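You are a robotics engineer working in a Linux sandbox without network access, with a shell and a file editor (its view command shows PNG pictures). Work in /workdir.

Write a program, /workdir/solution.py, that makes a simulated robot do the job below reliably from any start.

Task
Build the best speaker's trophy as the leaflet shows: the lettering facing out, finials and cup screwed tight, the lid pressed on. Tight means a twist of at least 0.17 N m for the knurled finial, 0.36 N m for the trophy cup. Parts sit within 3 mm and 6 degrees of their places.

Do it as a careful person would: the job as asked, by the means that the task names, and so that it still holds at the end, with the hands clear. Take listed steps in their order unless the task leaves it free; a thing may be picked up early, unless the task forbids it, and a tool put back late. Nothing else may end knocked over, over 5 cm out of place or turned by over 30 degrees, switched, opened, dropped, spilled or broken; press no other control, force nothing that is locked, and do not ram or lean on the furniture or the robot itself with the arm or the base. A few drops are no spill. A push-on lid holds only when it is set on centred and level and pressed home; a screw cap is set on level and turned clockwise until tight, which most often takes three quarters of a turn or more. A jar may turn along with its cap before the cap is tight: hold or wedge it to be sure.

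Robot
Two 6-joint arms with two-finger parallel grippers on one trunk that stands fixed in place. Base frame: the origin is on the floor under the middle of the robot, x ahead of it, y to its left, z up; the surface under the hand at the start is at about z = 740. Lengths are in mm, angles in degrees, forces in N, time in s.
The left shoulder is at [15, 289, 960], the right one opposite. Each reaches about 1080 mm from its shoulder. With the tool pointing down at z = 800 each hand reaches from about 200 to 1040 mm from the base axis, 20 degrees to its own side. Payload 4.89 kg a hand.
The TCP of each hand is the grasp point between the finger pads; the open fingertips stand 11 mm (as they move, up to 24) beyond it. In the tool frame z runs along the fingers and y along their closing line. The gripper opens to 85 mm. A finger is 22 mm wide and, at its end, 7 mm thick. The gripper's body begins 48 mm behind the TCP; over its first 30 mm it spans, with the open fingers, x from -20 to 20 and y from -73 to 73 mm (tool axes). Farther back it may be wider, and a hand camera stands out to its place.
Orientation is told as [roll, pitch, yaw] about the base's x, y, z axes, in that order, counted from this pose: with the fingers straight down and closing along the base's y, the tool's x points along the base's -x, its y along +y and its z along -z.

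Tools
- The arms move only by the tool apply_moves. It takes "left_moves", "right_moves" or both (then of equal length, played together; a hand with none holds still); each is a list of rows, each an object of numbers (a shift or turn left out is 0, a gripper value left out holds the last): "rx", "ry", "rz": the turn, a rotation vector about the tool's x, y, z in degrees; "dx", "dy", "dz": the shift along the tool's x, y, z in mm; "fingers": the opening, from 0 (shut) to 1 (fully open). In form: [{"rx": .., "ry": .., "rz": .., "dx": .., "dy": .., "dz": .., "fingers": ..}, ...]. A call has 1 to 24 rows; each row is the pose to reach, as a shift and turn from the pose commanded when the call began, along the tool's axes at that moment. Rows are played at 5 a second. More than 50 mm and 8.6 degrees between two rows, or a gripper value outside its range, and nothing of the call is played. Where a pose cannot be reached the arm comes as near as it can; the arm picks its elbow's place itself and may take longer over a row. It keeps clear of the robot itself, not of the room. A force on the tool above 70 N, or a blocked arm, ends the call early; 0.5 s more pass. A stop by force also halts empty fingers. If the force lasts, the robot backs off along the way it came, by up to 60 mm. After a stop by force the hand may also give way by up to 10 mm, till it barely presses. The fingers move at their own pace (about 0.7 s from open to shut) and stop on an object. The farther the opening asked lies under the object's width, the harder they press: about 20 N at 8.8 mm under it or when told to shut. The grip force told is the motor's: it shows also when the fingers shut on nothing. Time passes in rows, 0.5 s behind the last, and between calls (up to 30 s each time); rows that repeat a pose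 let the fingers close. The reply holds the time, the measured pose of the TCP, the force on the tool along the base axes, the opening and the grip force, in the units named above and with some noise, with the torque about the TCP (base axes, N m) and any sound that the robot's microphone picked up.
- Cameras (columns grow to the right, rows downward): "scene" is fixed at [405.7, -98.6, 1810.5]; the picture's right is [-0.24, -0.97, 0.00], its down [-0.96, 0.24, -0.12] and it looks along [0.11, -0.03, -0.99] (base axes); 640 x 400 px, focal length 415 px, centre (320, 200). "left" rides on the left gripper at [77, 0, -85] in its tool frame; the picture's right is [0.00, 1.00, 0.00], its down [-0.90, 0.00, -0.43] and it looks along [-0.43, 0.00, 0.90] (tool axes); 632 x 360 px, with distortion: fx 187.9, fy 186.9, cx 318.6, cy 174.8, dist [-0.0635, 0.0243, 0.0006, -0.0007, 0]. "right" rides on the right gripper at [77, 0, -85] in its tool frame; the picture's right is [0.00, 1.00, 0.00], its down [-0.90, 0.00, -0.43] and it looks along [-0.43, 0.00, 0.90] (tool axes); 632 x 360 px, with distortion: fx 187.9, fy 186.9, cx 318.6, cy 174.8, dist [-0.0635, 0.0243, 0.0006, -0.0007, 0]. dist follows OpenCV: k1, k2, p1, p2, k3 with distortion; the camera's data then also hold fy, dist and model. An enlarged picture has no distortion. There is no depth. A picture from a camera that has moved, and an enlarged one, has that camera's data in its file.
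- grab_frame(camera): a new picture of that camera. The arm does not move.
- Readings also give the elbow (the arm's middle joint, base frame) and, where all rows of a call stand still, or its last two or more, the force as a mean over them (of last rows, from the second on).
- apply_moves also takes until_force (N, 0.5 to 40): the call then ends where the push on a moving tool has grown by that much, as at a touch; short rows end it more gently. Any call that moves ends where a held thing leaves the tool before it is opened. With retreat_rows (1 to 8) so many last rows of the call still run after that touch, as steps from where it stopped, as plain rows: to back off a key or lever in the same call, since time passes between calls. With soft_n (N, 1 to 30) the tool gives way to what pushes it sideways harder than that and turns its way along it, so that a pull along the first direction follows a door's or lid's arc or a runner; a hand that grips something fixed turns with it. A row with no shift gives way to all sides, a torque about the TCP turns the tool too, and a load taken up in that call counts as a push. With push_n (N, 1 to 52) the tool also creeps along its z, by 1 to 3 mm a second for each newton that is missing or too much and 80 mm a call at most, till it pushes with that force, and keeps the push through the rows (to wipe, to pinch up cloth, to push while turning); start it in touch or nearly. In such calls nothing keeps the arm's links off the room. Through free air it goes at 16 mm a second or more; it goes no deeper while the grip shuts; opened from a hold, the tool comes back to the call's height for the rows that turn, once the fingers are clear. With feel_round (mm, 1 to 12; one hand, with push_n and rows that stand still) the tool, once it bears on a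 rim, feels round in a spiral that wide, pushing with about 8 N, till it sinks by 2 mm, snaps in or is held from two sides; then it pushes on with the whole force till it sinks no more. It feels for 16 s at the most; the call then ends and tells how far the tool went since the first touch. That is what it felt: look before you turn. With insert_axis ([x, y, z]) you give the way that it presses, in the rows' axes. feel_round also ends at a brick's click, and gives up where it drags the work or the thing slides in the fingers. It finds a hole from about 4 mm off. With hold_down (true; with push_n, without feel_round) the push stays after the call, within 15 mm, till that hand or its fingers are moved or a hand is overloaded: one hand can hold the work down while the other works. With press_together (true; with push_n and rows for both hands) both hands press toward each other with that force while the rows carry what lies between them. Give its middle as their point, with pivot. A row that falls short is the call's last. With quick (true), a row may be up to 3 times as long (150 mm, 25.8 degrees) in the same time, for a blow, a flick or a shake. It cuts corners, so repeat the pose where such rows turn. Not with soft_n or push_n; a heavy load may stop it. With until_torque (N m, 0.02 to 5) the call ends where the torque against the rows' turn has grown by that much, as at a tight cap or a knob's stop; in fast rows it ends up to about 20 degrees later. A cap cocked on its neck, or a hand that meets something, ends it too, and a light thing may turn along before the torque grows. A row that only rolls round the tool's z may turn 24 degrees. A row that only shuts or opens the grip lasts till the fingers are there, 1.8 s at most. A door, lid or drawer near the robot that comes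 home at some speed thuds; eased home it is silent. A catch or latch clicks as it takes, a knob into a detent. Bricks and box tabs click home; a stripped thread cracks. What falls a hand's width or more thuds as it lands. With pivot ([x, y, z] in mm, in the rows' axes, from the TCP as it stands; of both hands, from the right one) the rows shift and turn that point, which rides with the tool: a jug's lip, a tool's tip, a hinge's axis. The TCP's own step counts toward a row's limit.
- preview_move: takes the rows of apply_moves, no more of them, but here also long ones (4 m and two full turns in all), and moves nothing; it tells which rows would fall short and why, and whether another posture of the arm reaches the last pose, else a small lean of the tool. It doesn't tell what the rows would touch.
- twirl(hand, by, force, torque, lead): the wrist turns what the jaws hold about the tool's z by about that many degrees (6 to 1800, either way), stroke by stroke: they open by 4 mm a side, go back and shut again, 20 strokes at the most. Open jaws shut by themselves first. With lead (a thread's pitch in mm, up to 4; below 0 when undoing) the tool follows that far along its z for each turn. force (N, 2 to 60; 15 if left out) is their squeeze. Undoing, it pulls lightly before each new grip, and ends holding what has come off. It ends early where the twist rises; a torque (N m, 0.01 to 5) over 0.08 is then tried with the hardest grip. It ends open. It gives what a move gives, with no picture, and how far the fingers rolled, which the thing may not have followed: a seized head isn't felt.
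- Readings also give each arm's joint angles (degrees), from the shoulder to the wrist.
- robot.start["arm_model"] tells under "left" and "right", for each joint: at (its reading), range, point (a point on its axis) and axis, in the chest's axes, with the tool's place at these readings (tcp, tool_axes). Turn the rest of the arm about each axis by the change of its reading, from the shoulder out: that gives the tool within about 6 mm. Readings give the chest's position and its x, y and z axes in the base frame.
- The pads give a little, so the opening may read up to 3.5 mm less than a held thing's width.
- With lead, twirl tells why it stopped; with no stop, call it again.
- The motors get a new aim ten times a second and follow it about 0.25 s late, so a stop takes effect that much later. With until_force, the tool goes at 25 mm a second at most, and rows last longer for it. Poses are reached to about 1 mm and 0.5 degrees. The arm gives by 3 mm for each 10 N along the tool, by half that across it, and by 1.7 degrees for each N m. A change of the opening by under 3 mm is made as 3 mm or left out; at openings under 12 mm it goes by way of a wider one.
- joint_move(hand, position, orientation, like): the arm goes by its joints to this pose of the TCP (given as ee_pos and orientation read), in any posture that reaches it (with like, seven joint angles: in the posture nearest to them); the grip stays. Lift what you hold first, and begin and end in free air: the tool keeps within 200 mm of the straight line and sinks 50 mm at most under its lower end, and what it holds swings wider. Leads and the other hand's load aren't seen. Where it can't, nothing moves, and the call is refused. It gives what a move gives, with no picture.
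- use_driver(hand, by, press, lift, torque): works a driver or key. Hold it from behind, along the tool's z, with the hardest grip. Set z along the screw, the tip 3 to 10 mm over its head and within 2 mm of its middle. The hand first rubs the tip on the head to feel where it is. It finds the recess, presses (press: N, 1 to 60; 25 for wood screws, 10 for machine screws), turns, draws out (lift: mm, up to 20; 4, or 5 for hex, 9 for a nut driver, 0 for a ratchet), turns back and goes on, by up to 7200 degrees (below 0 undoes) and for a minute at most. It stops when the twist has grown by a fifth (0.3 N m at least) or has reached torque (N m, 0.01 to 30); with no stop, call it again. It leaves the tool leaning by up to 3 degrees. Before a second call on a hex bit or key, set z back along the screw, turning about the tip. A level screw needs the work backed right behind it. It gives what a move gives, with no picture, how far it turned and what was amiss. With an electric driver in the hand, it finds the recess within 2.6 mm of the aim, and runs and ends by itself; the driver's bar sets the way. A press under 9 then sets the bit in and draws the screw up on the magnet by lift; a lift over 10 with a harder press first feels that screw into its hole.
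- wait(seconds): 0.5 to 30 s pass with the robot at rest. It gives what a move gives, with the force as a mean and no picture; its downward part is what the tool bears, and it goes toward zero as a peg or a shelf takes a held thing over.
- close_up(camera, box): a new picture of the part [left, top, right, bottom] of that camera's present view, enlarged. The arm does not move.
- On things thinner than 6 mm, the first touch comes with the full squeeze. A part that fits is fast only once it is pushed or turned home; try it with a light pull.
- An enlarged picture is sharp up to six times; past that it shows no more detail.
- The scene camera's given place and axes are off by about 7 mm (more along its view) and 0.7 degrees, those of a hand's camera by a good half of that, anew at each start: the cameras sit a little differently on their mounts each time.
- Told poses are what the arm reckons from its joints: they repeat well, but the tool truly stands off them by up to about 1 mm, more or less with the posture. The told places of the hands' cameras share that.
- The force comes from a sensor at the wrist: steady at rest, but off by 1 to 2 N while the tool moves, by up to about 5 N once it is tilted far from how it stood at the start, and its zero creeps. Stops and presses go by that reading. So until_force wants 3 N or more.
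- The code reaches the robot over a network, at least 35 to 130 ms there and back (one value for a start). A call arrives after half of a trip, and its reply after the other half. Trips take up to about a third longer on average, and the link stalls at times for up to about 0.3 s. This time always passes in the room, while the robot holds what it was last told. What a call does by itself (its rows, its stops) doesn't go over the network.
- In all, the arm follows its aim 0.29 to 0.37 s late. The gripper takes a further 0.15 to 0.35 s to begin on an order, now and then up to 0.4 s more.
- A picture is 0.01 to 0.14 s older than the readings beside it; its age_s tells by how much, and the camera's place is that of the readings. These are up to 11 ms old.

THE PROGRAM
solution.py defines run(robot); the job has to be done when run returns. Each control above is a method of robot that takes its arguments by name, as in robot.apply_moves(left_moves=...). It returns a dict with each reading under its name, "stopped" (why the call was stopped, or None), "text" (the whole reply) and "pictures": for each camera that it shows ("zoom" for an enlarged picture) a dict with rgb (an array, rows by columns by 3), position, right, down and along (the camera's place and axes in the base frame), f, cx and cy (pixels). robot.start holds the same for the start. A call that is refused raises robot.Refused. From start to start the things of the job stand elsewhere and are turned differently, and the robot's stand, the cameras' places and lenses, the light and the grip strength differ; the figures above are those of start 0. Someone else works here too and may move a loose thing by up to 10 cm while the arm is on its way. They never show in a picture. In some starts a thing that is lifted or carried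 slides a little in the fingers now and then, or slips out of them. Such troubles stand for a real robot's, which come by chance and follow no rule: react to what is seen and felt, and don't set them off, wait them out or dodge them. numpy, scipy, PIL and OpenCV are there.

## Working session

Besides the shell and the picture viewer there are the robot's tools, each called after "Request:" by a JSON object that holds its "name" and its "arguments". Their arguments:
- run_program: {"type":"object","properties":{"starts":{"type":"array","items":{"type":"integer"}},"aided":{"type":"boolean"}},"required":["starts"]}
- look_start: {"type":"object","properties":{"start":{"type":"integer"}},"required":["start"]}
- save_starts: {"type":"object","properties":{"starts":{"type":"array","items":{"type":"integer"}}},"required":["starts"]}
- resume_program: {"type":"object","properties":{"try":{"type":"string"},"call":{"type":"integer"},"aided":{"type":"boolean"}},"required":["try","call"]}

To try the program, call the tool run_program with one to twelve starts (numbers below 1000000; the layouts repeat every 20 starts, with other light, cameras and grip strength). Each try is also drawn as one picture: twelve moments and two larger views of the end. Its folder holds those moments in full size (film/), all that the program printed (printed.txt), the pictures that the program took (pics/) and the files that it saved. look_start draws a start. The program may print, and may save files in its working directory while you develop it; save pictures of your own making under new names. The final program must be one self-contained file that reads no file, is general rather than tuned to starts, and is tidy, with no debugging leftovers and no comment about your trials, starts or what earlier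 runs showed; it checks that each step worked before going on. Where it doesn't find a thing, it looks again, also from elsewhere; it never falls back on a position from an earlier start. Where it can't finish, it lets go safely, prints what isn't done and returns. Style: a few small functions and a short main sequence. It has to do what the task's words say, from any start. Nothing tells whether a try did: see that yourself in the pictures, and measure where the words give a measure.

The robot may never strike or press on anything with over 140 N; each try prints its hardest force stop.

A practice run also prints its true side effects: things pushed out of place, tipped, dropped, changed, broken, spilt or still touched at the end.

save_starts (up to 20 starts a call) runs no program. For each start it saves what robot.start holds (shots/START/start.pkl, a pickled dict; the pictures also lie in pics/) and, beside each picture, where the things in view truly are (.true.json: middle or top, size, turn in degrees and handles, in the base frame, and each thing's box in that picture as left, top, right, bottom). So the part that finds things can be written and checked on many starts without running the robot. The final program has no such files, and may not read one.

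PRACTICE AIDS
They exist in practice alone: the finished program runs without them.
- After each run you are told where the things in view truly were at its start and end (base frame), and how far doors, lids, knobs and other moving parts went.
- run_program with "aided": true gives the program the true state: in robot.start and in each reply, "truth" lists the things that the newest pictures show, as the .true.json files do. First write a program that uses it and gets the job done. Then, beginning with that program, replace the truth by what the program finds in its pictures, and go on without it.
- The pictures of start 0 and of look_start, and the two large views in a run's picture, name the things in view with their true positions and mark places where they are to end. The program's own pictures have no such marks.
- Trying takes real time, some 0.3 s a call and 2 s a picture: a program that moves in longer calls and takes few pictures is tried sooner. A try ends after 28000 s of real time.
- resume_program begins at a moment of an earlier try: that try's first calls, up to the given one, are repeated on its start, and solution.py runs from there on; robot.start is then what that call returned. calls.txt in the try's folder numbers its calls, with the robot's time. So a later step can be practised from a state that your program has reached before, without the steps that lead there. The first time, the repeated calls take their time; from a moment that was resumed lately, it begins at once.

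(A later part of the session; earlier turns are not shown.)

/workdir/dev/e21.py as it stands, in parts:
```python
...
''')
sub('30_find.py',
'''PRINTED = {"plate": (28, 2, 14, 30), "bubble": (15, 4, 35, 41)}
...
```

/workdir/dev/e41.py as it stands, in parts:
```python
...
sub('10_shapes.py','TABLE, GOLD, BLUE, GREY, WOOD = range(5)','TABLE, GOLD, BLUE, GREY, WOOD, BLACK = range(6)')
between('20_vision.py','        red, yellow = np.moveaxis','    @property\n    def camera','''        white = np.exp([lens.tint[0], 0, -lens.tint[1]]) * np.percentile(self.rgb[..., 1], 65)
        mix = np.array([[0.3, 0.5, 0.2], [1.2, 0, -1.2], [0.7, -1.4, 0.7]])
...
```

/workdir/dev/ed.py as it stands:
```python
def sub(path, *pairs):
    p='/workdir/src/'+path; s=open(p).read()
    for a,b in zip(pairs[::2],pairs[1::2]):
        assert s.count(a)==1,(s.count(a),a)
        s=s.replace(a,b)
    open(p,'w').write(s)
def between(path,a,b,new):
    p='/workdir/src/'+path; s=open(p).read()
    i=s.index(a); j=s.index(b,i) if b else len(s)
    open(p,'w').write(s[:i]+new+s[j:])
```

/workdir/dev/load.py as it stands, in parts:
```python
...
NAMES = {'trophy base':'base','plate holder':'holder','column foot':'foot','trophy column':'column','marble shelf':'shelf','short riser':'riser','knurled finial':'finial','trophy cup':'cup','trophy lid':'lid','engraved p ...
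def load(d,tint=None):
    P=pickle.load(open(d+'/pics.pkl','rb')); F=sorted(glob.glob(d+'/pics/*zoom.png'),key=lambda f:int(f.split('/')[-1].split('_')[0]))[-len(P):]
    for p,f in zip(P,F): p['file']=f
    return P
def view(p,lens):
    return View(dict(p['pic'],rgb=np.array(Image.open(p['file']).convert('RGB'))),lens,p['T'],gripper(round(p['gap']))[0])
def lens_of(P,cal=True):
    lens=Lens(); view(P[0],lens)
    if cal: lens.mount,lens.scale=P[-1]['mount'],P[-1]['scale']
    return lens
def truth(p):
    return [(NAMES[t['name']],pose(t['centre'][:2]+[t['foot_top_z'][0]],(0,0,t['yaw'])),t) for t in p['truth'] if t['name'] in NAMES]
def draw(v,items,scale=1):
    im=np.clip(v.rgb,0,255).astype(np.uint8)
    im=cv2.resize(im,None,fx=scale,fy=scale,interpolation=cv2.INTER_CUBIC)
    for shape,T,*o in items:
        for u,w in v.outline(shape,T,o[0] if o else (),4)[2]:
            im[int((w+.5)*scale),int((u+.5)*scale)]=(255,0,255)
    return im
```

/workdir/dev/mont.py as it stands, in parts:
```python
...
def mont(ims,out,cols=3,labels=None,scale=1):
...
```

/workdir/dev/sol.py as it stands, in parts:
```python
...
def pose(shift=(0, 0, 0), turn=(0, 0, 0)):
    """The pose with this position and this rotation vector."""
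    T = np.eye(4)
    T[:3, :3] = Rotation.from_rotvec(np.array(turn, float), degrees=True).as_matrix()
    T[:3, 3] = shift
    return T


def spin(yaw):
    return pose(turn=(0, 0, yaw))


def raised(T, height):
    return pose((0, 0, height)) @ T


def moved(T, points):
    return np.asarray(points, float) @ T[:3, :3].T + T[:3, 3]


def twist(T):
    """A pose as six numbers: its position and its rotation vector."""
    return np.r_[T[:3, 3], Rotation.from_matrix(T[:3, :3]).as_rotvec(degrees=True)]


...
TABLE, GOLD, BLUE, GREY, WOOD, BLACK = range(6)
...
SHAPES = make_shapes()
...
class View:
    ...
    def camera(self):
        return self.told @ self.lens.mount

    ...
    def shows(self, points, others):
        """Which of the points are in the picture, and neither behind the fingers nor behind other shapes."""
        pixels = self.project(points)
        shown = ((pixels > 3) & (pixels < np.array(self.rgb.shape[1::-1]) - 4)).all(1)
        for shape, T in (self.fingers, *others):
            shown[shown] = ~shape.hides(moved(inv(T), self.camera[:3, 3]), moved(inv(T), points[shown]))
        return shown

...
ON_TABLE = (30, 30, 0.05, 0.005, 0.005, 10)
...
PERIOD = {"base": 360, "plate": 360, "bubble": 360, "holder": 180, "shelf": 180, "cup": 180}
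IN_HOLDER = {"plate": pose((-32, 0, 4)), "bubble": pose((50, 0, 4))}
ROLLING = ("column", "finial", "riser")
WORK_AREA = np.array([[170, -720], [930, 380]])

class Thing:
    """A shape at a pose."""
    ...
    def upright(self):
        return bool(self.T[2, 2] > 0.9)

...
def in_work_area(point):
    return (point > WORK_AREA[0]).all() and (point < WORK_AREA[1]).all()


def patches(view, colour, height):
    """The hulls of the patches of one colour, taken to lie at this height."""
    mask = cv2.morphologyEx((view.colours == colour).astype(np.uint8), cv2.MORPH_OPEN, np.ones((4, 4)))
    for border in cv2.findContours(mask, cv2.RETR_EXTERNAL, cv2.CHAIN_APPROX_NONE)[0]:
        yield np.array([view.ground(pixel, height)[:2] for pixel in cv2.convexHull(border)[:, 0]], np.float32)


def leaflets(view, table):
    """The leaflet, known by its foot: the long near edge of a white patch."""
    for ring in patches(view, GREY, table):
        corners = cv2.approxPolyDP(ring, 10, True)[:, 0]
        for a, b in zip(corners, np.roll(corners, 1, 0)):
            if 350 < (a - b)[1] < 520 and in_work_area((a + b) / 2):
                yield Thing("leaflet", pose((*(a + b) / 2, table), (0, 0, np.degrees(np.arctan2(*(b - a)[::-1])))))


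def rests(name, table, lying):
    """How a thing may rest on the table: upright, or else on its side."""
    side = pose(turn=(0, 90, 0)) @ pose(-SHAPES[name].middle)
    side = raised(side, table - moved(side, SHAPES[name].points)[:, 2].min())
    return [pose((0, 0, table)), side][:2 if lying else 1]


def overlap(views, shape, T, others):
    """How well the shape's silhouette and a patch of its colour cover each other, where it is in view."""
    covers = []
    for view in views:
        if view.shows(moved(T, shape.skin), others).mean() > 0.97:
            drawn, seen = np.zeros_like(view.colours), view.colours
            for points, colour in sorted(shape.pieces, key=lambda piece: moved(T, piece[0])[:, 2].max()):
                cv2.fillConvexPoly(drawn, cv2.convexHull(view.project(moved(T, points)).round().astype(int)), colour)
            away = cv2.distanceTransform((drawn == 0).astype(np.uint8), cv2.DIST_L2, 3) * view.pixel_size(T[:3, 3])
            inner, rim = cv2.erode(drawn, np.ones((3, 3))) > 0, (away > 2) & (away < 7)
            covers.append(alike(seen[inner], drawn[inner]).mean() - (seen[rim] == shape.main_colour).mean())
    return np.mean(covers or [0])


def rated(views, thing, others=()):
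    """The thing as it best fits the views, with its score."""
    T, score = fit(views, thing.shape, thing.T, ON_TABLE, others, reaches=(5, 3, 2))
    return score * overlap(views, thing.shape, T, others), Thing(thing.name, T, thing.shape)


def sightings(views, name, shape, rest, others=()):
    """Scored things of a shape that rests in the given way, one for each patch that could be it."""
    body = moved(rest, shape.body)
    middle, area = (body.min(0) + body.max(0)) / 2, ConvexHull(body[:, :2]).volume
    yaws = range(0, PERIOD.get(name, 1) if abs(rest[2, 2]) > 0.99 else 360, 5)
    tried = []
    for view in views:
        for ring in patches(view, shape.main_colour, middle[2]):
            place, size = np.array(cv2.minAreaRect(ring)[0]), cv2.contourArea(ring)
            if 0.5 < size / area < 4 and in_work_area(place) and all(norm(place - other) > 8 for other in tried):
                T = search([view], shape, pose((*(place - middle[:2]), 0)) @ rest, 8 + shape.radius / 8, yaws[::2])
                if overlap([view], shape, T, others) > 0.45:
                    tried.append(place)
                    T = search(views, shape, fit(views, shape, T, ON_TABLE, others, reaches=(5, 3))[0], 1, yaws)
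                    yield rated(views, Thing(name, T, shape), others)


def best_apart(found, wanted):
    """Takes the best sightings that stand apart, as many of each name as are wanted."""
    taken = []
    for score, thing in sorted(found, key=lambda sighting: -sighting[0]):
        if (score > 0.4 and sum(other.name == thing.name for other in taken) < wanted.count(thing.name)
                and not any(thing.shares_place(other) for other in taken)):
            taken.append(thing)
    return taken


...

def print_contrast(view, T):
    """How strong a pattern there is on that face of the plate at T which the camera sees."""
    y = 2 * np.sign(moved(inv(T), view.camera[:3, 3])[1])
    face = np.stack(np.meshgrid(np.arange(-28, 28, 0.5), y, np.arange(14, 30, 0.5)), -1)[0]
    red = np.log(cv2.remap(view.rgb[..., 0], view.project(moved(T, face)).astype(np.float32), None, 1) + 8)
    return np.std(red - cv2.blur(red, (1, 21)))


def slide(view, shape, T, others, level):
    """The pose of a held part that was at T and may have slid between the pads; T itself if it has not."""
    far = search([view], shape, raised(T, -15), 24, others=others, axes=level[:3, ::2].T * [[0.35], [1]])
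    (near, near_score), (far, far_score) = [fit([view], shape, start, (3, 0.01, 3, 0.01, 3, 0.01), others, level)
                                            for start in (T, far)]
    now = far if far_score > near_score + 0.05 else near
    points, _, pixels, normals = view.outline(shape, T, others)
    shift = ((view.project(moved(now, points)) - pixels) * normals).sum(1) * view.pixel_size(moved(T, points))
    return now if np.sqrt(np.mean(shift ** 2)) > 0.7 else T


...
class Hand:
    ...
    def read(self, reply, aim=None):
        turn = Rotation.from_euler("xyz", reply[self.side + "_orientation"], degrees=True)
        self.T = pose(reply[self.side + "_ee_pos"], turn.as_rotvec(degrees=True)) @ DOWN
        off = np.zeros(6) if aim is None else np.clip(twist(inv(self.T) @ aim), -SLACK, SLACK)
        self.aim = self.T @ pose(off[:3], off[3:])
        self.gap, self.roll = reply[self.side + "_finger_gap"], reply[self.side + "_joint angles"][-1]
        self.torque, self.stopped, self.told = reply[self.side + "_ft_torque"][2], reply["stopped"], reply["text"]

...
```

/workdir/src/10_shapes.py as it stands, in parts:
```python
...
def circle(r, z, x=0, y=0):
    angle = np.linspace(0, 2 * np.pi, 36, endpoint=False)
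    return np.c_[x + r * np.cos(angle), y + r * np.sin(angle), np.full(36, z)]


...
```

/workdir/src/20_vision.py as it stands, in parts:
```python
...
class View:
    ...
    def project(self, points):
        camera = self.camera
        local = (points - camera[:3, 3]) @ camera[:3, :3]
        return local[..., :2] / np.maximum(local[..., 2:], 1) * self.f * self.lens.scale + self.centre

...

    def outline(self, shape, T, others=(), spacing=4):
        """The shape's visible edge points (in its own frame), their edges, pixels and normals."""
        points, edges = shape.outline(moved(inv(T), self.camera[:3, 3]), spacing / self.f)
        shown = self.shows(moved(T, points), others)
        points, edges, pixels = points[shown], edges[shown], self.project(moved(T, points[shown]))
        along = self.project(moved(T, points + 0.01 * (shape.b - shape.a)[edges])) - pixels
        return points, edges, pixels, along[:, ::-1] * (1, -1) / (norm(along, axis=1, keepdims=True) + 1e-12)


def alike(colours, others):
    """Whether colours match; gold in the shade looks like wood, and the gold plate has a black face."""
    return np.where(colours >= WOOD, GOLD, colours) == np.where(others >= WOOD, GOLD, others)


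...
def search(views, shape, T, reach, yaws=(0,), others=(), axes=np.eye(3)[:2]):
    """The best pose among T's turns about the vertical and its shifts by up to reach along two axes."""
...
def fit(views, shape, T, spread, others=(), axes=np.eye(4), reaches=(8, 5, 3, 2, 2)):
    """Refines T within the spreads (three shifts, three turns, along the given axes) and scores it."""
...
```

View /tmp/m.png

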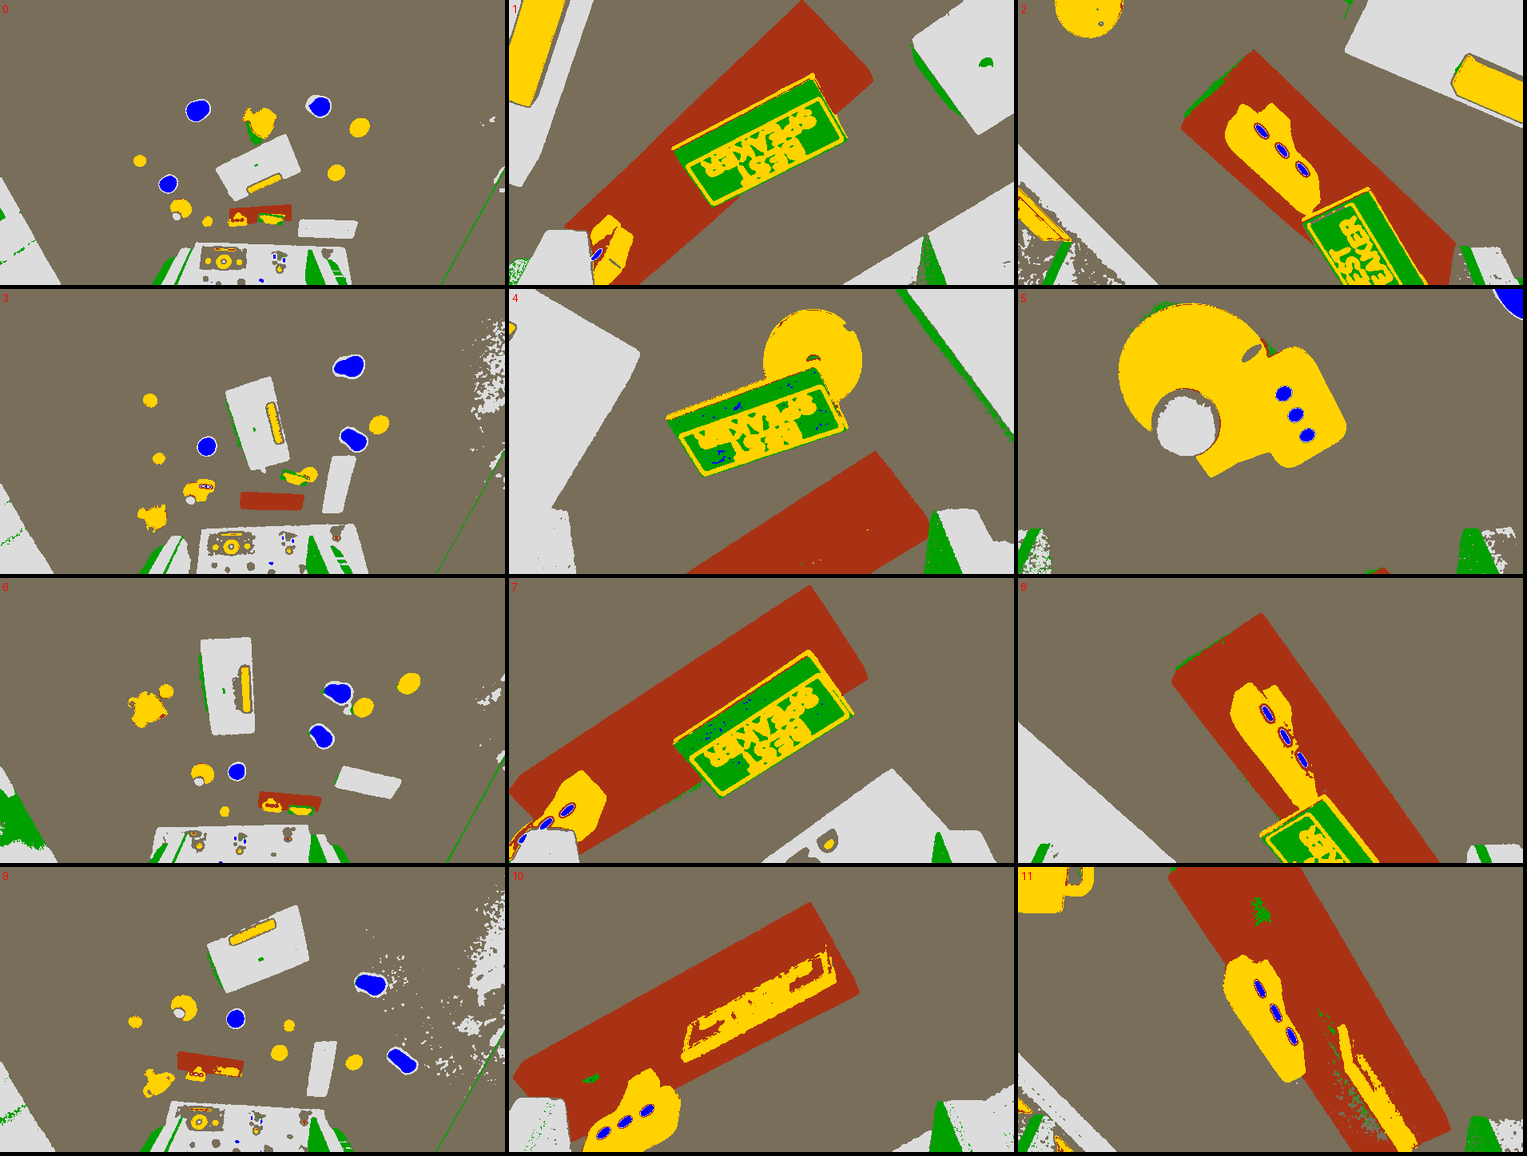

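```bash
cd /workdir/dev; export OMP_NUM_THREADS=1; cat > e42.py <<'EOF'
from ed import *
sub('20_vision.py','''    """Whether colours match; gold in the shade looks like wood, and the gold plate has a black face."""
    return np.where(colours >= WOOD, GOLD, colours) == np.where(others >= WOOD, GOLD, others)''','''    """Whether the seen colours match the others; gold in the shade looks like wood, and black may be anything."""
    return (np.where(seen == WOOD, GOLD, seen) == np.where(others == WOOD, GOLD, others)) | (seen == BLACK)''',
'def alike(colours, others)','def alike(seen, others)',
'''    def outline(self, shape, T, others=(), spacing=4):''','''    def drawn(self, *placed):
        """The colours that the shapes, each with its pose, would give this picture."""
        picture = np.zeros_like(self.colours)
        pieces = [(moved(T, points), colour) for shape, T in placed for points, colour in shape.pieces]
        for points, colour in sorted(pieces, key=lambda piece: piece[0][:, 2].max()):
            cv2.fillConvexPoly(picture, cv2.convexHull(self.project(points).round().astype(int)), colour)
        return picture

    def outline(self, shape, T, others=(), spacing=4):''')
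sub('30_find.py','''            drawn, seen = np.zeros_like(view.colours), view.colours
            for points, colour in sorted(shape.pieces, key=lambda piece: moved(T, piece[0])[:, 2].max()):
                cv2.fillConvexPoly(drawn, cv2.convexHull(view.project(moved(T, points)).round().astype(int)), colour)
''','''            drawn, seen = view.drawn((shape, T)), view.colours
''')
EOF
python e42.py; cat ../src/*.py > sol.py; cat > t20.py <<'EOF'
from load import *
import re
FULL={v:k for k,v in NAMES.items()}
def evidence(view, colour, others):
    """+1 where an unknown thing of this colour shows, -1 where none does, 0 where there is no telling."""
    seen, known = view.colours, cv2.dilate(view.drawn(*others) , np.ones((1,1)))
    hit = (seen == colour) | (seen == BLACK)
    return np.select([hit & (known == colour), hit, alike(seen, colour), seen == BLUE], [0, 1, -0.3, 0], -1).astype(np.float32)
def small(a): return cv2.resize(a.astype(np.float32), None, fx=1/4, fy=1/4, interpolation=cv2.INTER_AREA)
def tumbled(views, shape, point, table, others, N=1500, K=25):
    maps=[small(evidence(v, shape.main_colour, others)) for v in views]
    ticks=np.arange(-24,25,3); shifts=np.array(list(product(ticks,ticks,np.arange(0,50,3)+table-point[2])))
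    pix=[((v.project(point+shifts)-v.project(point))/4).round().astype(int) for v in views]
    tried=[]
    for turn in Rotation.random(N,random_state=0).as_rotvec(degrees=True):
        T=pose(point,turn)@pose(-shape.middle)
        low=moved(T,shape.points)[:,2].min()+shifts[:,2]-table
        total=-1e6*((low<-4)|(low>32))
        for v,m,p in zip(views,maps,pix):
            c=np.fft.irfft2(np.fft.rfft2(m)*np.fft.rfft2(small(v.drawn((shape,T))>0)).conj(),m.shape)
            total=total+c[p[:,1],p[:,0]]
        tried.append((total.max(),pose(shifts[total.argmax()])@T))
    tried.sort(key=lambda t:-t[0]); out=[]
    for rank,(s,T) in enumerate(tried[:K]):
        T,score=fit(views,shape,T,(5,5,5,15,15,15),others,reaches=(16,12,8,5,3,2))
        D=[(v.drawn((shape,T))>0,evidence(v,shape.main_colour,others)) for v in views]
        cover=sum(e[d].sum() for d,e in D)/16/tried[0][0]
        ov=np.mean([e[d].mean() for d,e in D])
        out.append((score*cover,score,cover,ov,rank,T))
    return sorted(out,key=lambda o:-o[0])
def known(P,n,skip):
    th={}
    for p in P[n:]:
        for nm,T,t in truth(p):
            if t['tilt']<3 and nm!=skip: th[nm,tuple(t['centre'])]=(SHAPES[nm],T)
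    return list(th.values())
if __name__=='__main__':
  for name in sys.argv[1].split(','):
    ims=[];lab=[]
    for d in sys.argv[2:]:
        P=load(d); lens=lens_of(P); L=open(d+'/log.txt').read(); n=int(re.search(r'SURVEY (\d+)',L)[1])
        m=re.search(r'LOOK %s (\d+) (.*)'%name,L); t=eval(m[2]); k=int(m[1]); t0=time.time()
        V=[view(p,lens) for p in P[k:k+2]]; others=known(P,n,name); sh=SHAPES[name]
        out=tumbled(V,sh,np.array([t['centre'][0]+8,t['centre'][1]-7,760.]),740,others)
        T=out[0][-1]
        print(d[-3:],name,'err',(moved(T,sh.middle)-t['centre']).round(1),'tilt %.0f/%d'%(np.degrees(np.arccos(T[2,2])),t['tilt']),' '.join('%.2f(%.2f %.2f %.2f #%d)'%o[:5] for o in out[:3]),'%.0fs'%(time.time()-t0),flush=True)
        ims+=[draw(V[1],[(sh,T)])[:,116:516]]; lab+=[d[-3:]]
    mont(ims,'/tmp/m_%s.png'%name,4,lab,0.8)
EOF
(timeout 550 python t20.py plate ../runs/026* > /tmp/a.txt 2>&1 &  timeout 550 python t20.py bubble ../runs/026* > /tmp/b.txt 2>&1; wait); cat /tmp/a.txt /tmp/b.txt
```

```text
120 plate err [ 0.4 -0.  -2.4] tilt 86/81 0.90(0.88 1.02 0.90 #23) 0.90(0.88 1.02 0.90 #4) 0.90(0.88 1.02 0.90 #13) 5s
121 plate err [-0.9 -1.6 -2. ] tilt 78/90 0.77(0.77 0.99 0.93 #19) 0.76(0.76 0.99 0.93 #1) 0.75(0.76 0.99 0.93 #0) 5s
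122 plate err [1.5 0.6 1.5] tilt 173/0 0.74(0.71 1.03 0.79 #1) 0.67(0.70 0.96 0.79 #0) 0.55(0.60 0.92 0.77 #4) 7s
123 plate err [ 1.2 -2.5 -2.1] tilt 3/0 0.76(0.69 1.09 0.50 #14) 0.70(0.65 1.07 0.62 #3) 0.69(0.64 1.09 0.59 #10) 4s
124 plate err [-0.2  0.7 -1.1] tilt 76/95 0.88(0.84 1.05 0.75 #7) 0.87(0.84 1.05 0.76 #8) 0.87(0.82 1.06 0.77 #17) 5s
125 plate err [0.6 0.1 0.6] tilt 17/16 0.98(0.84 1.17 0.76 #0) 0.98(0.83 1.18 0.75 #3) 0.97(0.83 1.17 0.74 #1) 5s
126 plate err [1.2 0.5 1.1] tilt 17/11 0.78(0.81 0.97 0.88 #8) 0.77(0.84 0.92 0.90 #9) 0.76(0.83 0.91 0.90 #4) 4s
127 plate err [-0.6  0.5 -1.2] tilt 87/90 0.99(0.95 1.04 0.95 #8) 0.99(0.95 1.04 0.95 #5) 0.99(0.96 1.04 0.95 #13) 4s
128 plate err [ 1.6 -0.2  0.8] tilt 175/0 0.91(0.79 1.15 0.70 #0) 0.82(0.78 1.05 0.75 #7) 0.55(0.56 0.99 0.59 #19) 4s
129 plate err [-0.3  1.  -3.6] tilt 102/90 0.78(0.77 1.00 0.95 #1) 0.77(0.77 1.01 0.95 #9) 0.76(0.76 1.00 0.95 #21) 4s
130 plate err [-0.1  0.3  1.3] tilt 179/0 0.76(0.69 1.09 0.58 #3) 0.70(0.64 1.10 0.70 #10) 0.68(0.65 1.05 0.69 #6) 4s
131 plate err [-18.4 -14.   -7. ] tilt 63/11 0.52(0.59 0.89 0.70 #23) 0.40(0.43 0.92 0.59 #20) 0.38(0.40 0.95 0.59 #19) 4s
120 bubble err [0.3 0.4 0.2] tilt 92/90 0.95(0.85 1.11 0.86 #13) 0.95(0.85 1.12 0.86 #14) 0.95(0.85 1.12 0.87 #4) 5s
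121 bubble err [-0.1  0.  -1.1] tilt 1/0 0.85(0.74 1.14 0.81 #19) 0.84(0.73 1.14 0.81 #6) 0.83(0.73 1.14 0.81 #0) 5s
122 bubble err [ 0.1 -1.2 -0.7] tilt 100/99 0.81(0.78 1.05 0.80 #12) 0.81(0.78 1.05 0.80 #22) 0.81(0.78 1.05 0.80 #0) 5s
123 bubble err [ 0.6 -1.  -0.2] tilt 1/0 0.90(0.75 1.20 0.84 #18) 0.89(0.74 1.20 0.84 #0) 0.60(0.54 1.10 0.68 #4) 5s
124 bubble err [-0.3  0.2  0.6] tilt 102/101 0.93(0.84 1.11 0.64 #6) 0.93(0.84 1.11 0.64 #17) 0.93(0.84 1.11 0.64 #2) 5s
125 bubble err [ 0.2 -0.5  0.8] tilt 2/0 0.76(0.70 1.08 0.77 #0) 0.75(0.70 1.08 0.77 #9) 0.75(0.69 1.08 0.77 #4) 6s
126 bubble err [ 0.4 -0.1 -0.4] tilt 121/120 0.92(0.83 1.10 0.88 #8) 0.92(0.83 1.10 0.88 #0) 0.92(0.83 1.10 0.88 #3) 5s
127 bubble err [ 0.1 -0.3 -1.3] tilt 95/95 0.85(0.75 1.14 0.81 #1) 0.85(0.74 1.14 0.81 #19) 0.85(0.74 1.14 0.81 #9) 5s
128 bubble err [-0.7 -0.3  1.5] tilt 61/60 0.74(0.70 1.07 0.61 #2) 0.74(0.69 1.07 0.61 #0) 0.74(0.69 1.07 0.61 #1) 4s
129 bubble err [-0.7  0.1 -0.4] tilt 1/0 0.80(0.69 1.15 0.73 #8) 0.76(0.66 1.15 0.73 #14) 0.61(0.56 1.09 0.69 #19) 4s
130 bubble err [0.2 1.  0.4] tilt 1/0 0.81(0.65 1.25 0.83 #1) 0.81(0.65 1.25 0.83 #5) 0.65(0.53 1.22 0.75 #0) 4s
131 bubble err [-0.  -0.2 -0.8] tilt 87/86 0.79(0.85 0.93 0.72 #20) 0.79(0.84 0.94 0.72 #3) 0.79(0.84 0.94 0.72 #12) 4s
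```

View /tmp/m_plate.png

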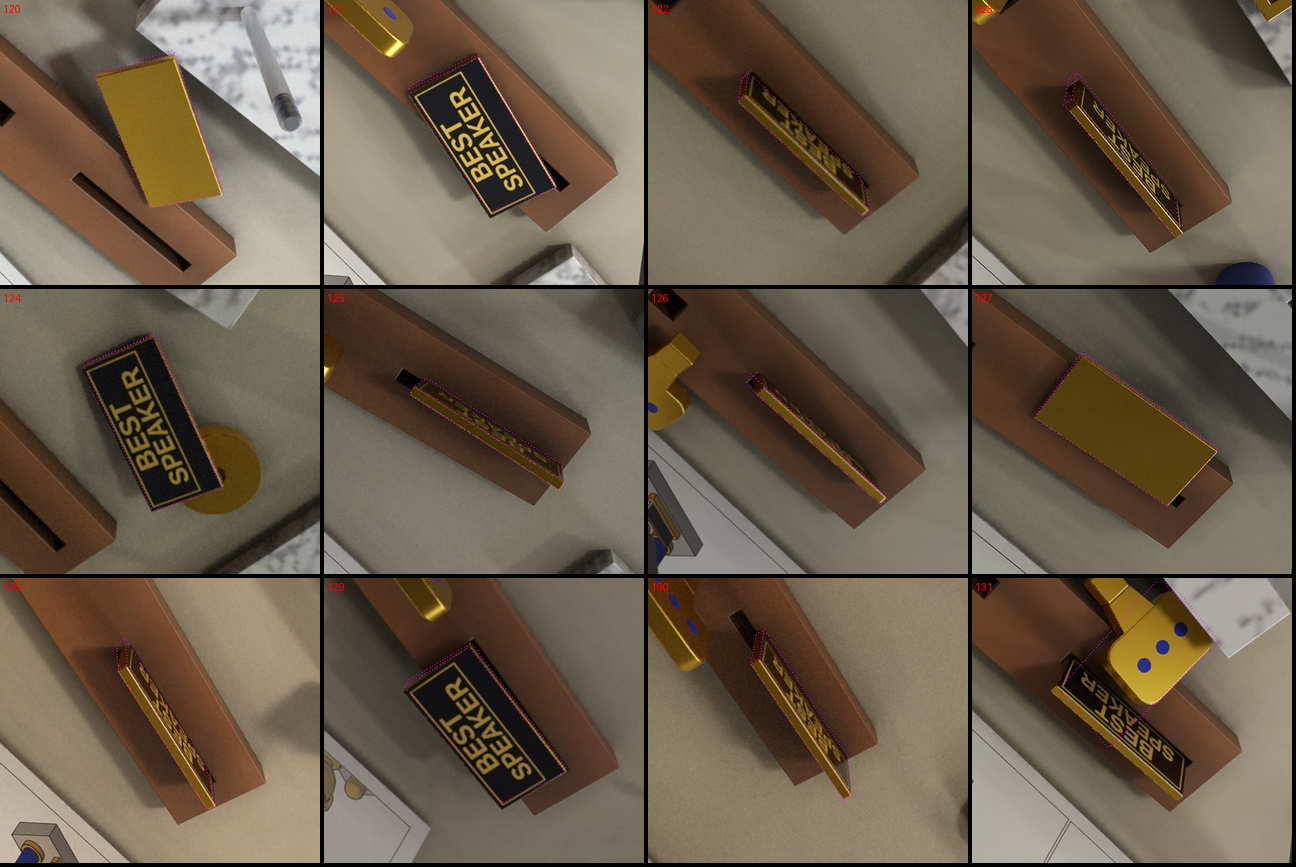

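```bash
cd /workdir/dev; export OMP_NUM_THREADS=1; (timeout 550 python t20.py cup ../runs/026_start12[0-5] > /tmp/a.txt 2>&1 &  timeout 550 python t20.py cup ../runs/026_start12[6-9] ../runs/026_start13* > /tmp/b.txt 2>&1; wait); cat /tmp/a.txt /tmp/b.txt
```

```text
120 cup err [0.1 0.3 0.1] tilt 74/74 0.79(0.72 1.09 0.89 #4) 0.79(0.72 1.09 0.89 #5) 0.78(0.72 1.09 0.88 #14) 6s
121 cup err [-1.  -0.5 -0.8] tilt 74/74 0.86(0.80 1.08 0.90 #1) 0.86(0.80 1.08 0.90 #3) 0.85(0.79 1.08 0.90 #2) 6s
122 cup err [-0.1 -1.2 -0.1] tilt 74/74 0.89(0.83 1.07 0.84 #1) 0.88(0.83 1.06 0.84 #21) 0.88(0.83 1.06 0.84 #9) 6s
123 cup err [-0.5 -0.8  0.6] tilt 74/74 0.89(0.80 1.11 0.90 #10) 0.89(0.80 1.11 0.90 #1) 0.89(0.80 1.11 0.90 #13) 6s
124 cup err [0.2 0.5 0.5] tilt 74/74 0.97(0.83 1.17 0.91 #24) 0.97(0.83 1.17 0.91 #11) 0.80(0.71 1.12 0.86 #7) 6s
125 cup err [ 0.1 -0.2 -0. ] tilt 0/0 0.89(0.79 1.12 0.91 #0) 0.89(0.79 1.12 0.91 #9) 0.89(0.79 1.12 0.91 #2) 7s
126 cup err [-0.6 -0.2  0.2] tilt 75/74 0.92(0.81 1.13 0.88 #2) 0.92(0.81 1.14 0.88 #19) 0.92(0.81 1.14 0.88 #1) 6s
127 cup err [-0.7 -0.2 -0.3] tilt 74/74 0.89(0.83 1.07 0.88 #0) 0.89(0.83 1.07 0.88 #2) 0.89(0.83 1.07 0.88 #13) 6s
128 cup err [-0.3 -0.3  1.3] tilt 74/74 0.87(0.76 1.14 0.93 #3) 0.87(0.76 1.14 0.93 #2) 0.87(0.76 1.14 0.93 #0) 6s
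129 cup err [0.  0.8 0.1] tilt 74/74 0.83(0.77 1.07 0.90 #0) 0.83(0.77 1.07 0.90 #2) 0.83(0.77 1.07 0.90 #10) 6s
130 cup err [0.1 0.3 0.4] tilt 75/74 0.89(0.83 1.07 0.88 #4) 0.88(0.83 1.07 0.88 #10) 0.88(0.82 1.07 0.88 #12) 6s
131 cup err [-0.2  0.   0.3] tilt 74/74 0.91(0.83 1.09 0.92 #9) 0.91(0.83 1.09 0.92 #10) 0.91(0.83 1.09 0.92 #13) 6s
```

```bash
cd /workdir/dev; export OMP_NUM_THREADS=1; cat > e43.py <<'EOF'
from ed import *
sub('30_find.py',
'ROLLING = ("column", "finial", "riser")\n','REVERSIBLE = ("foot", "column", "riser")\n',
'''def patches(view, colour, height):
    """The hulls of the patches of one colour, taken to lie at this height."""
    mask = cv2.morphologyEx((view.colours == colour).astype(np.uint8), cv2.MORPH_OPEN, np.ones((4, 4)))
''','''def patches(view, mask, height):
    """The hulls of the patches in a mask of the view, taken to lie at this height."""
    mask = cv2.morphologyEx(mask.astype(np.uint8), cv2.MORPH_OPEN, np.ones((4, 4)))
''',
'patches(view, GREY, table)','patches(view, view.colours == GREY, table)')
between('30_find.py','def rests(','def overlap(','')
between('30_find.py','def sightings(','def best_apart(','''def sightings(views, name, shape, table, others=()):
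    """Scored things of this shape that stand on the table, one for each patch that could be one."""
    middle, area = (shape.body.min(0) + shape.body.max(0)) / 2, ConvexHull(shape.body[:, :2]).volume
    yaws, tried = range(0, PERIOD.get(name, 1), 5), []
    for view in views:
        for ring in patches(view, view.colours == shape.main_colour, table + middle[2]):
            place, size = np.array(cv2.minAreaRect(ring)[0]), cv2.contourArea(ring)
            if 0.5 < size / area < 4 and in_work_area(place) and all(norm(place - other) > 8 for other in tried):
                T = search([view], shape, pose((*(place - middle[:2]), table)), 8 + shape.radius / 8, yaws[::2])
                if overlap([view], shape, T, others) > 0.45:
                    tried.append(place)
                    T = search(views, shape, fit(views, shape, T, ON_TABLE, others, reaches=(5, 3))[0], 1, yaws)
                    yield rated(views, Thing(name, T, shape), others)


''')
sub('30_find.py','def best_apart(found, wanted):','def best_apart(found, wanted, least=0.4):','if (score > 0.4 and','if (score > least and')
between('30_find.py','def print_contrast(','def slide(','''def lettered_pose(view, T):
    """The plate's pose T, turned so that its front is the lettered face and the lettering reads upright."""
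    side = np.sign(moved(inv(T), view.camera[:3, 3])[1])
    face = np.stack(np.meshgrid(np.arange(-28, 28, 0.5), 2 * side, np.arange(34.0)), -1)[0]
    red = np.log(cv2.remap(view.rgb[..., 0], view.project(moved(T, face)).astype(np.float32), None, 1) + 8)
    pattern = np.var(red - cv2.blur(red, (1, 21)), axis=0)
    lettered = pattern[14:30].mean() > 0.15 ** 2
    if lettered and pattern[5:11].mean() > pattern[23:29].mean():
        T = T @ pose((0, 0, 34), (0, 180, 0))
    return T if lettered == (side < 0) else T @ spin(180)


''')
s=open('/workdir/src/30_find.py').read()
s+='''

# ---------------------------------------------------------------- finding a part that has fallen

SUPPORTS = (0, 4, 16, 28)


def strays(views, colour, others, leaflet, height):
    """Where the largest patches of a colour lie that none of the other shapes accounts for."""
    found = []
    for view in views:
        known = cv2.dilate((view.drawn(*others) == colour).astype(np.uint8), np.ones((7, 7)))
        for ring in patches(view, (view.colours == colour) & (known == 0), height):
            point, size = np.r_[cv2.minAreaRect(ring)[0], height], cv2.contourArea(ring)
            if size > 150 and in_work_area(point[:2]) and view.shows(point[None], leaflet)[0]:
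                found.append((size, point))
    points = []
    for _, point in sorted(found, key=lambda patch: -patch[0]):
        if all(norm(point - other) > 35 for other in points):
            points.append(point)
    return points[:4]


def spectrum(picture):
    return np.fft.fft2(cv2.resize(picture.astype(np.float32), None, fx=0.25, fy=0.25, interpolation=cv2.INTER_AREA))


def evidence(view, colour, others):
    """For each pixel: 1 where something unknown of this colour shows, -1 where it does not, else about 0."""
    shown = (view.colours == colour) | (view.colours == BLACK)
    return np.select([shown & (view.drawn(*others) == colour), shown, alike(view.colours, colour)], [0, 1, -0.3], -1)


def likely_poses(views, maps, thing, table):
    """Poses near the thing, turned any way, whose silhouettes best cover the views' maps of evidence."""
    shape, point, ticks = thing.shape, thing.middle, np.arange(-24, 25, 3)
    shifts = np.array(list(product(ticks, ticks, np.arange(0, 66, 3) + table - point[2])))
    pixels = [((view.project(point + shifts) - view.project(point)) / 4).round().astype(int) for view in views]
    spectra, covers = [spectrum(map_) for map_ in maps], []
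    for turn in Rotation.random(1500, random_state=0).as_rotvec(degrees=True):
        T = pose(point, turn) @ pose(-shape.middle)
        if T[2, 2] > 0 or thing.name not in ("plate", *REVERSIBLE):
            height = moved(T, shape.points)[:, 2].min() + shifts[:, 2] - table
            cover = np.where((height > -4) & (height < max(SUPPORTS) + 4), 0, -np.inf)
            for view, map_, (u, v) in zip(views, spectra, map(np.transpose, pixels)):
                match = np.fft.ifft2(map_ * spectrum(view.drawn((shape, T)) > 0).conj()).real
                cover += match[v % match.shape[0], u % match.shape[1]]
            covers.append((cover.max(), pose(shifts[cover.argmax()]) @ T))
    return [T for _, T in sorted(covers, key=lambda pair: -pair[0])[:25]]


def levelled(shape, T, height):
    """T with its most nearly vertical axis made vertical, and the shape's underside at this height."""
    axis = T[:3, abs(T[2, :3]).argmax()]
    turn, middle = np.cross(axis, (0, 0, np.sign(axis[2]))), pose(moved(T, shape.middle))
    T = middle @ pose(turn=np.degrees(turn / np.sinc(np.arcsin(norm(turn)) / np.pi))) @ inv(middle) @ T
    return raised(T, height - moved(T, shape.points)[:, 2].min())


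def tumbled(views, thing, table, others):
    """The thing as it rests near its place, whichever way, with its score; a level rest is the likelier one."""
    shape, maps = thing.shape, [evidence(view, thing.shape.main_colour, others) for view in views]

    def cover(T):
        return sum(map_[view.drawn((shape, T)) > 0].sum() for view, map_ in zip(views, maps))

    def best_fit(starts, spread):
        fits = [fit(views, shape, T, spread, others, reaches=(16, 12, 8, 5, 3, 2)) for T in starts]
        return max([(score * min(cover(T) / most, 1), T) for T, score in fits], key=lambda pair: pair[0])

    starts = likely_poses(views, maps, thing, table)
    most = 1.1 * max(cover(starts[0]), 1000)
    free = best_fit(starts, (5, 5, 5, 15, 15, 15))
    level = best_fit([levelled(shape, T, table + height) for T in (thing.T, free[1]) for height in SUPPORTS], ON_TABLE)
    score, T = level if level[0] > free[0] - 0.08 else free
    return score, Thing(thing.name, T)
'''
open('/workdir/src/30_find.py','w').write(s)
EOF
python e43.py; cat ../src/*.py > sol.py; cat > t20.py <<'EOF'
from load import *
import re, sol
def known(P,n,skip):
    th={}
    for p in P[n:]:
        for nm,T,t in truth(p):
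            if t['tilt']<3 and nm!=skip: th[nm,tuple(t['centre'])]=(SHAPES[nm],T)
    return list(th.values())
def tr(fr,ev,arg):
    if fr.f_code.co_name=='tumbled':
        def loc(fr,ev,arg):
            if ev=='return': print('   free %.2f level %.2f'%(fr.f_locals['free'][0],fr.f_locals['level'][0]),end=' ')
            return loc
        return loc
if __name__=='__main__':
  for name in sys.argv[1].split(','):
    ims=[];lab=[]
    for d in sys.argv[2:]:
        P=load(d); lens=lens_of(P); L=open(d+'/log.txt').read(); n=int(re.search(r'SURVEY (\d+)',L)[1])
        m=re.search(r'LOOK %s (\d+) (.*)'%name,L); t=eval(m[2]); k=int(m[1]); t0=time.time()
        V=[view(p,lens) for p in P[k:k+2]]; others=known(P,n,name); sh=SHAPES[name]
        F=[view(p,lens) for p in P[n:n+6]]; st=pickle.load(open(d+'/pics.pkl','rb'))
        lf=[(t_.shape,t_.T) for t_ in leaflets(view(P[7],lens),740)] or [(t_.shape,t_.T) for t_ in leaflets(F[0],740)]
        pts=strays(F,GOLD,others,lf,755); dist=[norm(p[:2]-t['centre'][:2]) for p in pts]
        p=pts[int(np.argmin(dist))]
        sys.settrace(tr); s,th=tumbled(V,Thing(name,pose(p-sh.middle)),740,others); sys.settrace(None); T=th.T
        extra=''
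        if name=='plate':
            extra=' '.join('%s'%twist(inv(T)@lettered_pose(v,T))[3:].round() for v in V); T=lettered_pose(V[0],T); extra+=' top %s front %s'%(T[:3,2].round(1),-T[:3,1].round(1))
        print(d[-3:],name,'strays',np.round(dist),'err',(moved(T,sh.middle)-t['centre']).round(1),'tilt %.0f/%d'%(np.degrees(np.arccos(np.clip(T[2,2],-1,1))),t['tilt']),extra,'%.0fs'%(time.time()-t0),flush=True)
        ims+=[draw(V[1],[(sh,T)])[:,116:516]]; lab+=[d[-3:]]
    mont(ims,'/tmp/m_%s.png'%name,4,lab,0.8)
EOF
(timeout 550 python t20.py plate ../runs/026* > /tmp/a.txt 2>&1 &  timeout 550 python t20.py bubble,cup ../runs/026* > /tmp/b.txt 2>&1; wait); cat /tmp/a.txt /tmp/b.txt
```

```text
   free 0.88 level 0.64 120 plate strays [379.   7. 122. 512.] err [ 0.4 -0.1 -1.3] tilt 98/81 [ 0. -0.  0.] [ 0. -0.  0.] top [ 0.9 -0.4 -0.1] front [-0.1 -0.  -1. ] 3s
   free 0.72 level 0.64 121 plate strays [228. 509.   7.] err [-0.8 -1.7 -2.4] tilt 101/90 [180.   0.   0.] [180.   0.   0.] top [ 1.  -0.2 -0.2] front [ 0.2 -0.   1. ] 3s
   free 0.64 level 0.59 122 plate strays [271. 135. 471.   9.] err [ 0.2 -0.5 -0. ] tilt 0/0 [ -0.   0. 180.] [ -0.   0. 180.] top [-0. -0.  1.] front [-1.  -0.1 -0. ] 3s
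   free 0.77 level 0.79 123 plate strays [263.  11. 510. 527.] err [-0.1 -0.7 -0. ] tilt 0/0 [-0.  0.  0.] [-0.  0.  0.] top [0. 0. 1.] front [-1.   0.1  0. ] 3s
   free 0.80 level 0.61 124 plate strays [376. 210. 462.   5.] err [-0.2  0.7 -1. ] tilt 104/95 [-180.   -0.   -0.] [-180.   -0.   -0.] top [ 1.  -0.2 -0.2] front [ 0.2 -0.3  0.9] 3s
   free 0.84 level 0.39 125 plate strays [489.  10. 489.] err [0.6 0.1 0.5] tilt 17/16 [  0.   0. 180.] [-0.  0.  0.] top [-0.1 -0.3  1. ] front [0.9 0.3 0.2] 3s
   free 0.73 level 0.43 126 plate strays [291.  72. 490.   9.] err [1.1 1.1 1.8] tilt 18/11 [-0.  0. -0.] [-0.  0. -0.] top [-0.3 -0.   1. ] front [0.9 0.1 0.3] 3s
   free 0.91 level 0.91 127 plate strays [208.   4. 112. 510.] err [-0.9  0.5 -0. ] tilt 90/90 [ 0.  0. -0.] [ 0.  0. -0.] top [-1.  -0.2 -0. ] front [ 0.  0. -1.] 3s
   free 0.51 level 0.78 128 plate strays [291. 514.  10.  90.] err [0.6 0.2 0. ] tilt 0/0 [ 0. -0. -0.] [ 0. -0. -0.] top [-0. -0.  1.] front [-1.   0.2 -0. ] 3s
   free 0.69 level 0.72 129 plate strays [428. 563.   7.] err [-0.   0.8 -0. ] tilt 90/90 [-180.   -0.   -0.] [-180.   -0.   -0.] top [ 1.  -0.1 -0. ] front [0. 0. 1.] 3s
   free 0.52 level 0.69 130 plate strays [186. 457.  13.] err [0.3 0.2 0. ] tilt 0/0 [ -0.  -0. 180.] [ -0.  -0. 180.] top [-0.  0.  1.] front [-1.   0.1 -0. ] 3s
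   free 0.50 level 0.40 131 plate strays [ 18. 243. 522.] err [-23.7 -15.5  -3.9] tilt 74/11 [ -0. 180.  -0.] [-0. -0. -0.] top [-0.2  0.9  0.3] front [-0.5 -0.3  0.8] 3s
   free 0.84 level 0.83 120 bubble strays [309. 119.   5. 572.] err [ 0.3  0.4 -0. ] tilt 90/90  5s
   free 0.73 level 0.68 121 bubble strays [222. 485.  23.  84.] err [-0.7 -0.2 -0. ] tilt 0/0  6s
   free 0.74 level 0.28 122 bubble strays [146.  10. 461. 182.] err [ 0.1 -1.2 -0.7] tilt 100/99  5s
   free 0.75 level 0.74 123 bubble strays [171.  29. 485. 491.] err [ 0.2 -1.  -0. ] tilt 0/0  5s
   free 0.82 level 0.53 124 bubble strays [163.  10. 458. 215.] err [-0.3  0.2  0.6] tilt 102/101  5s
   free 0.69 level 0.65 125 bubble strays [520.  25.  87. 527.] err [ 0.3 -0.6  0. ] tilt 0/0  5s
   free 0.83 level 0.39 126 bubble strays [240.   2. 519.  72.] err [ 0.4 -0.1 -0.4] tilt 121/120  5s
   free 0.75 level 0.65 127 bubble strays [164. 117.   6. 535.] err [ 0.1 -0.3 -1.3] tilt 95/95  5s
   free 0.69 level 0.14 128 bubble strays [365. 472.   7.] err [-0.8 -0.3  1.5] tilt 61/60  5s
   free 0.69 level 0.73 129 bubble strays [346. 511.  15.  91.] err [-1.1  0.1 -0. ] tilt 0/0  5s
   free 0.65 level 0.65 130 bubble strays [118. 464.  19.] err [0.1 1.1 0. ] tilt 0/0  5s
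   free 0.74 level 0.40 131 bubble strays [ 23. 206. 486.] err [ 0.  -0.2 -0.8] tilt 87/86  5s
   free 0.78 level 0.28 120 cup strays [ 14. 369. 302. 478.] err [0.1 0.3 0.1] tilt 74/74  7s
   free 0.79 level 0.22 121 cup strays [ 12. 273. 243.] err [-1.  -0.5 -0.8] tilt 74/74  7s
   free 0.81 level 0.38 122 cup strays [ 15. 148. 417.  37.] err [-0.1 -1.2 -0. ] tilt 74/74  7s
   free 0.80 level 0.37 123 cup strays [ 13. 391. 378.] err [-0.4 -0.8  0.5] tilt 75/74  7s
   free 0.83 level 0.31 124 cup strays [ 12. 168. 555. 369.] err [0.2 0.5 0.5] tilt 74/74  7s
   free 0.79 level 0.79 125 cup strays [ 20. 410. 271. 436.] err [-0.  -0.1 -0. ] tilt 0/0  7s
   free 0.81 level 0.42 126 cup strays [  3. 244. 472. 297.] err [-0.6 -0.2  0.2] tilt 75/74  7s
   free 0.83 level 0.42 127 cup strays [  7. 207. 168. 387.] err [-0.7 -0.2 -0.3] tilt 74/74  7s
   free 0.76 level 0.32 128 cup strays [  8. 532. 358.] err [-0.3 -0.3  1.3] tilt 74/74  8s
   free 0.76 level 0.24 129 cup strays [  6. 326. 429.] err [0.  0.8 0.1] tilt 74/74  7s
   free 0.79 level 0.27 130 cup strays [ 22. 521.] err [0.1 0.3 0.4] tilt 75/74  7s
   free 0.79 level 0.37 131 cup strays [232.   6. 397.] err [-0.2  0.   0.2] tilt 74/74  7s
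```

```bash
cd /workdir/dev; export OMP_NUM_THREADS=1; cat > t21.py <<'EOF'
from t20 import *
ims=[];lab=[]
for d in sys.argv[1:]:
    P=load(d); lens=lens_of(P); L=open(d+'/log.txt').read(); n=int(re.search(r'SURVEY (\d+)',L)[1]); others=known(P,n,'')
    F=[view(p,lens) for p in P[n:n+6]]; lf=[(t_.shape,t_.T) for t_ in leaflets(view(P[7],lens),740)]
    print(d[-3:],len(lf),[[p[:2].round().tolist() for p in strays([v],GOLD,others,lf,765)] for v in F])
    if len(ims)<6:
      for v in F:
        im=v.rgb.astype(np.uint8).copy()
        for p in strays([v],GOLD,others,lf,765): cv2.circle(im,tuple(v.project(p).astype(int)),14,(255,0,255),1)
        ims.append(im)
mont(ims,'/tmp/m.png',3,None,0.8)
EOF
python t21.py ../runs/026_start125 ../runs/026_start12[0-4]
```

```text
125 1 [[[684.0, -206.0]], [], [[683.0, -207.0], [790.0, -308.0]], [[680.0, -210.0]], [], [[194.0, -231.0], [195.0, -183.0]]]
120 1 [[[596.0, -533.0], [714.0, -174.0], [762.0, -278.0]], [], [[594.0, -529.0], [714.0, -178.0], [765.0, -287.0], [821.0, -286.0]], [[714.0, -178.0], [771.0, -272.0]], [[252.0, -98.0]], [[208.0, -246.0], [196.0, -327.0], [246.0, -268.0], [244.0, -226.0]]]
121 1 [[[450.0, -106.0], [688.0, -75.0]], [[458.0, -105.0]], [[688.0, -78.0]], [[689.0, -75.0], [783.0, -197.0]], [[451.0, -104.0]], [[457.0, -108.0], [194.0, -188.0]]]
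122 1 [[[587.0, -340.0], [643.0, -199.0]], [[574.0, -341.0]], [[578.0, -336.0], [644.0, -203.0], [765.0, -203.0], [558.0, -368.0]], [[655.0, -208.0], [765.0, -200.0]], [], [[193.0, -187.0]]]
123 1 [[[562.0, -352.0]], [[554.0, -350.0]], [[563.0, -352.0], [786.0, -233.0]], [[786.0, -234.0]], [], [[195.0, -227.0], [194.0, -290.0]]]
124 1 [[[723.0, -364.0], [611.0, -23.0], [620.0, -218.0]], [], [[725.0, -373.0], [641.0, -226.0]], [[635.0, -220.0], [614.0, -19.0], [776.0, -172.0]], [], [[195.0, -199.0]]]
```

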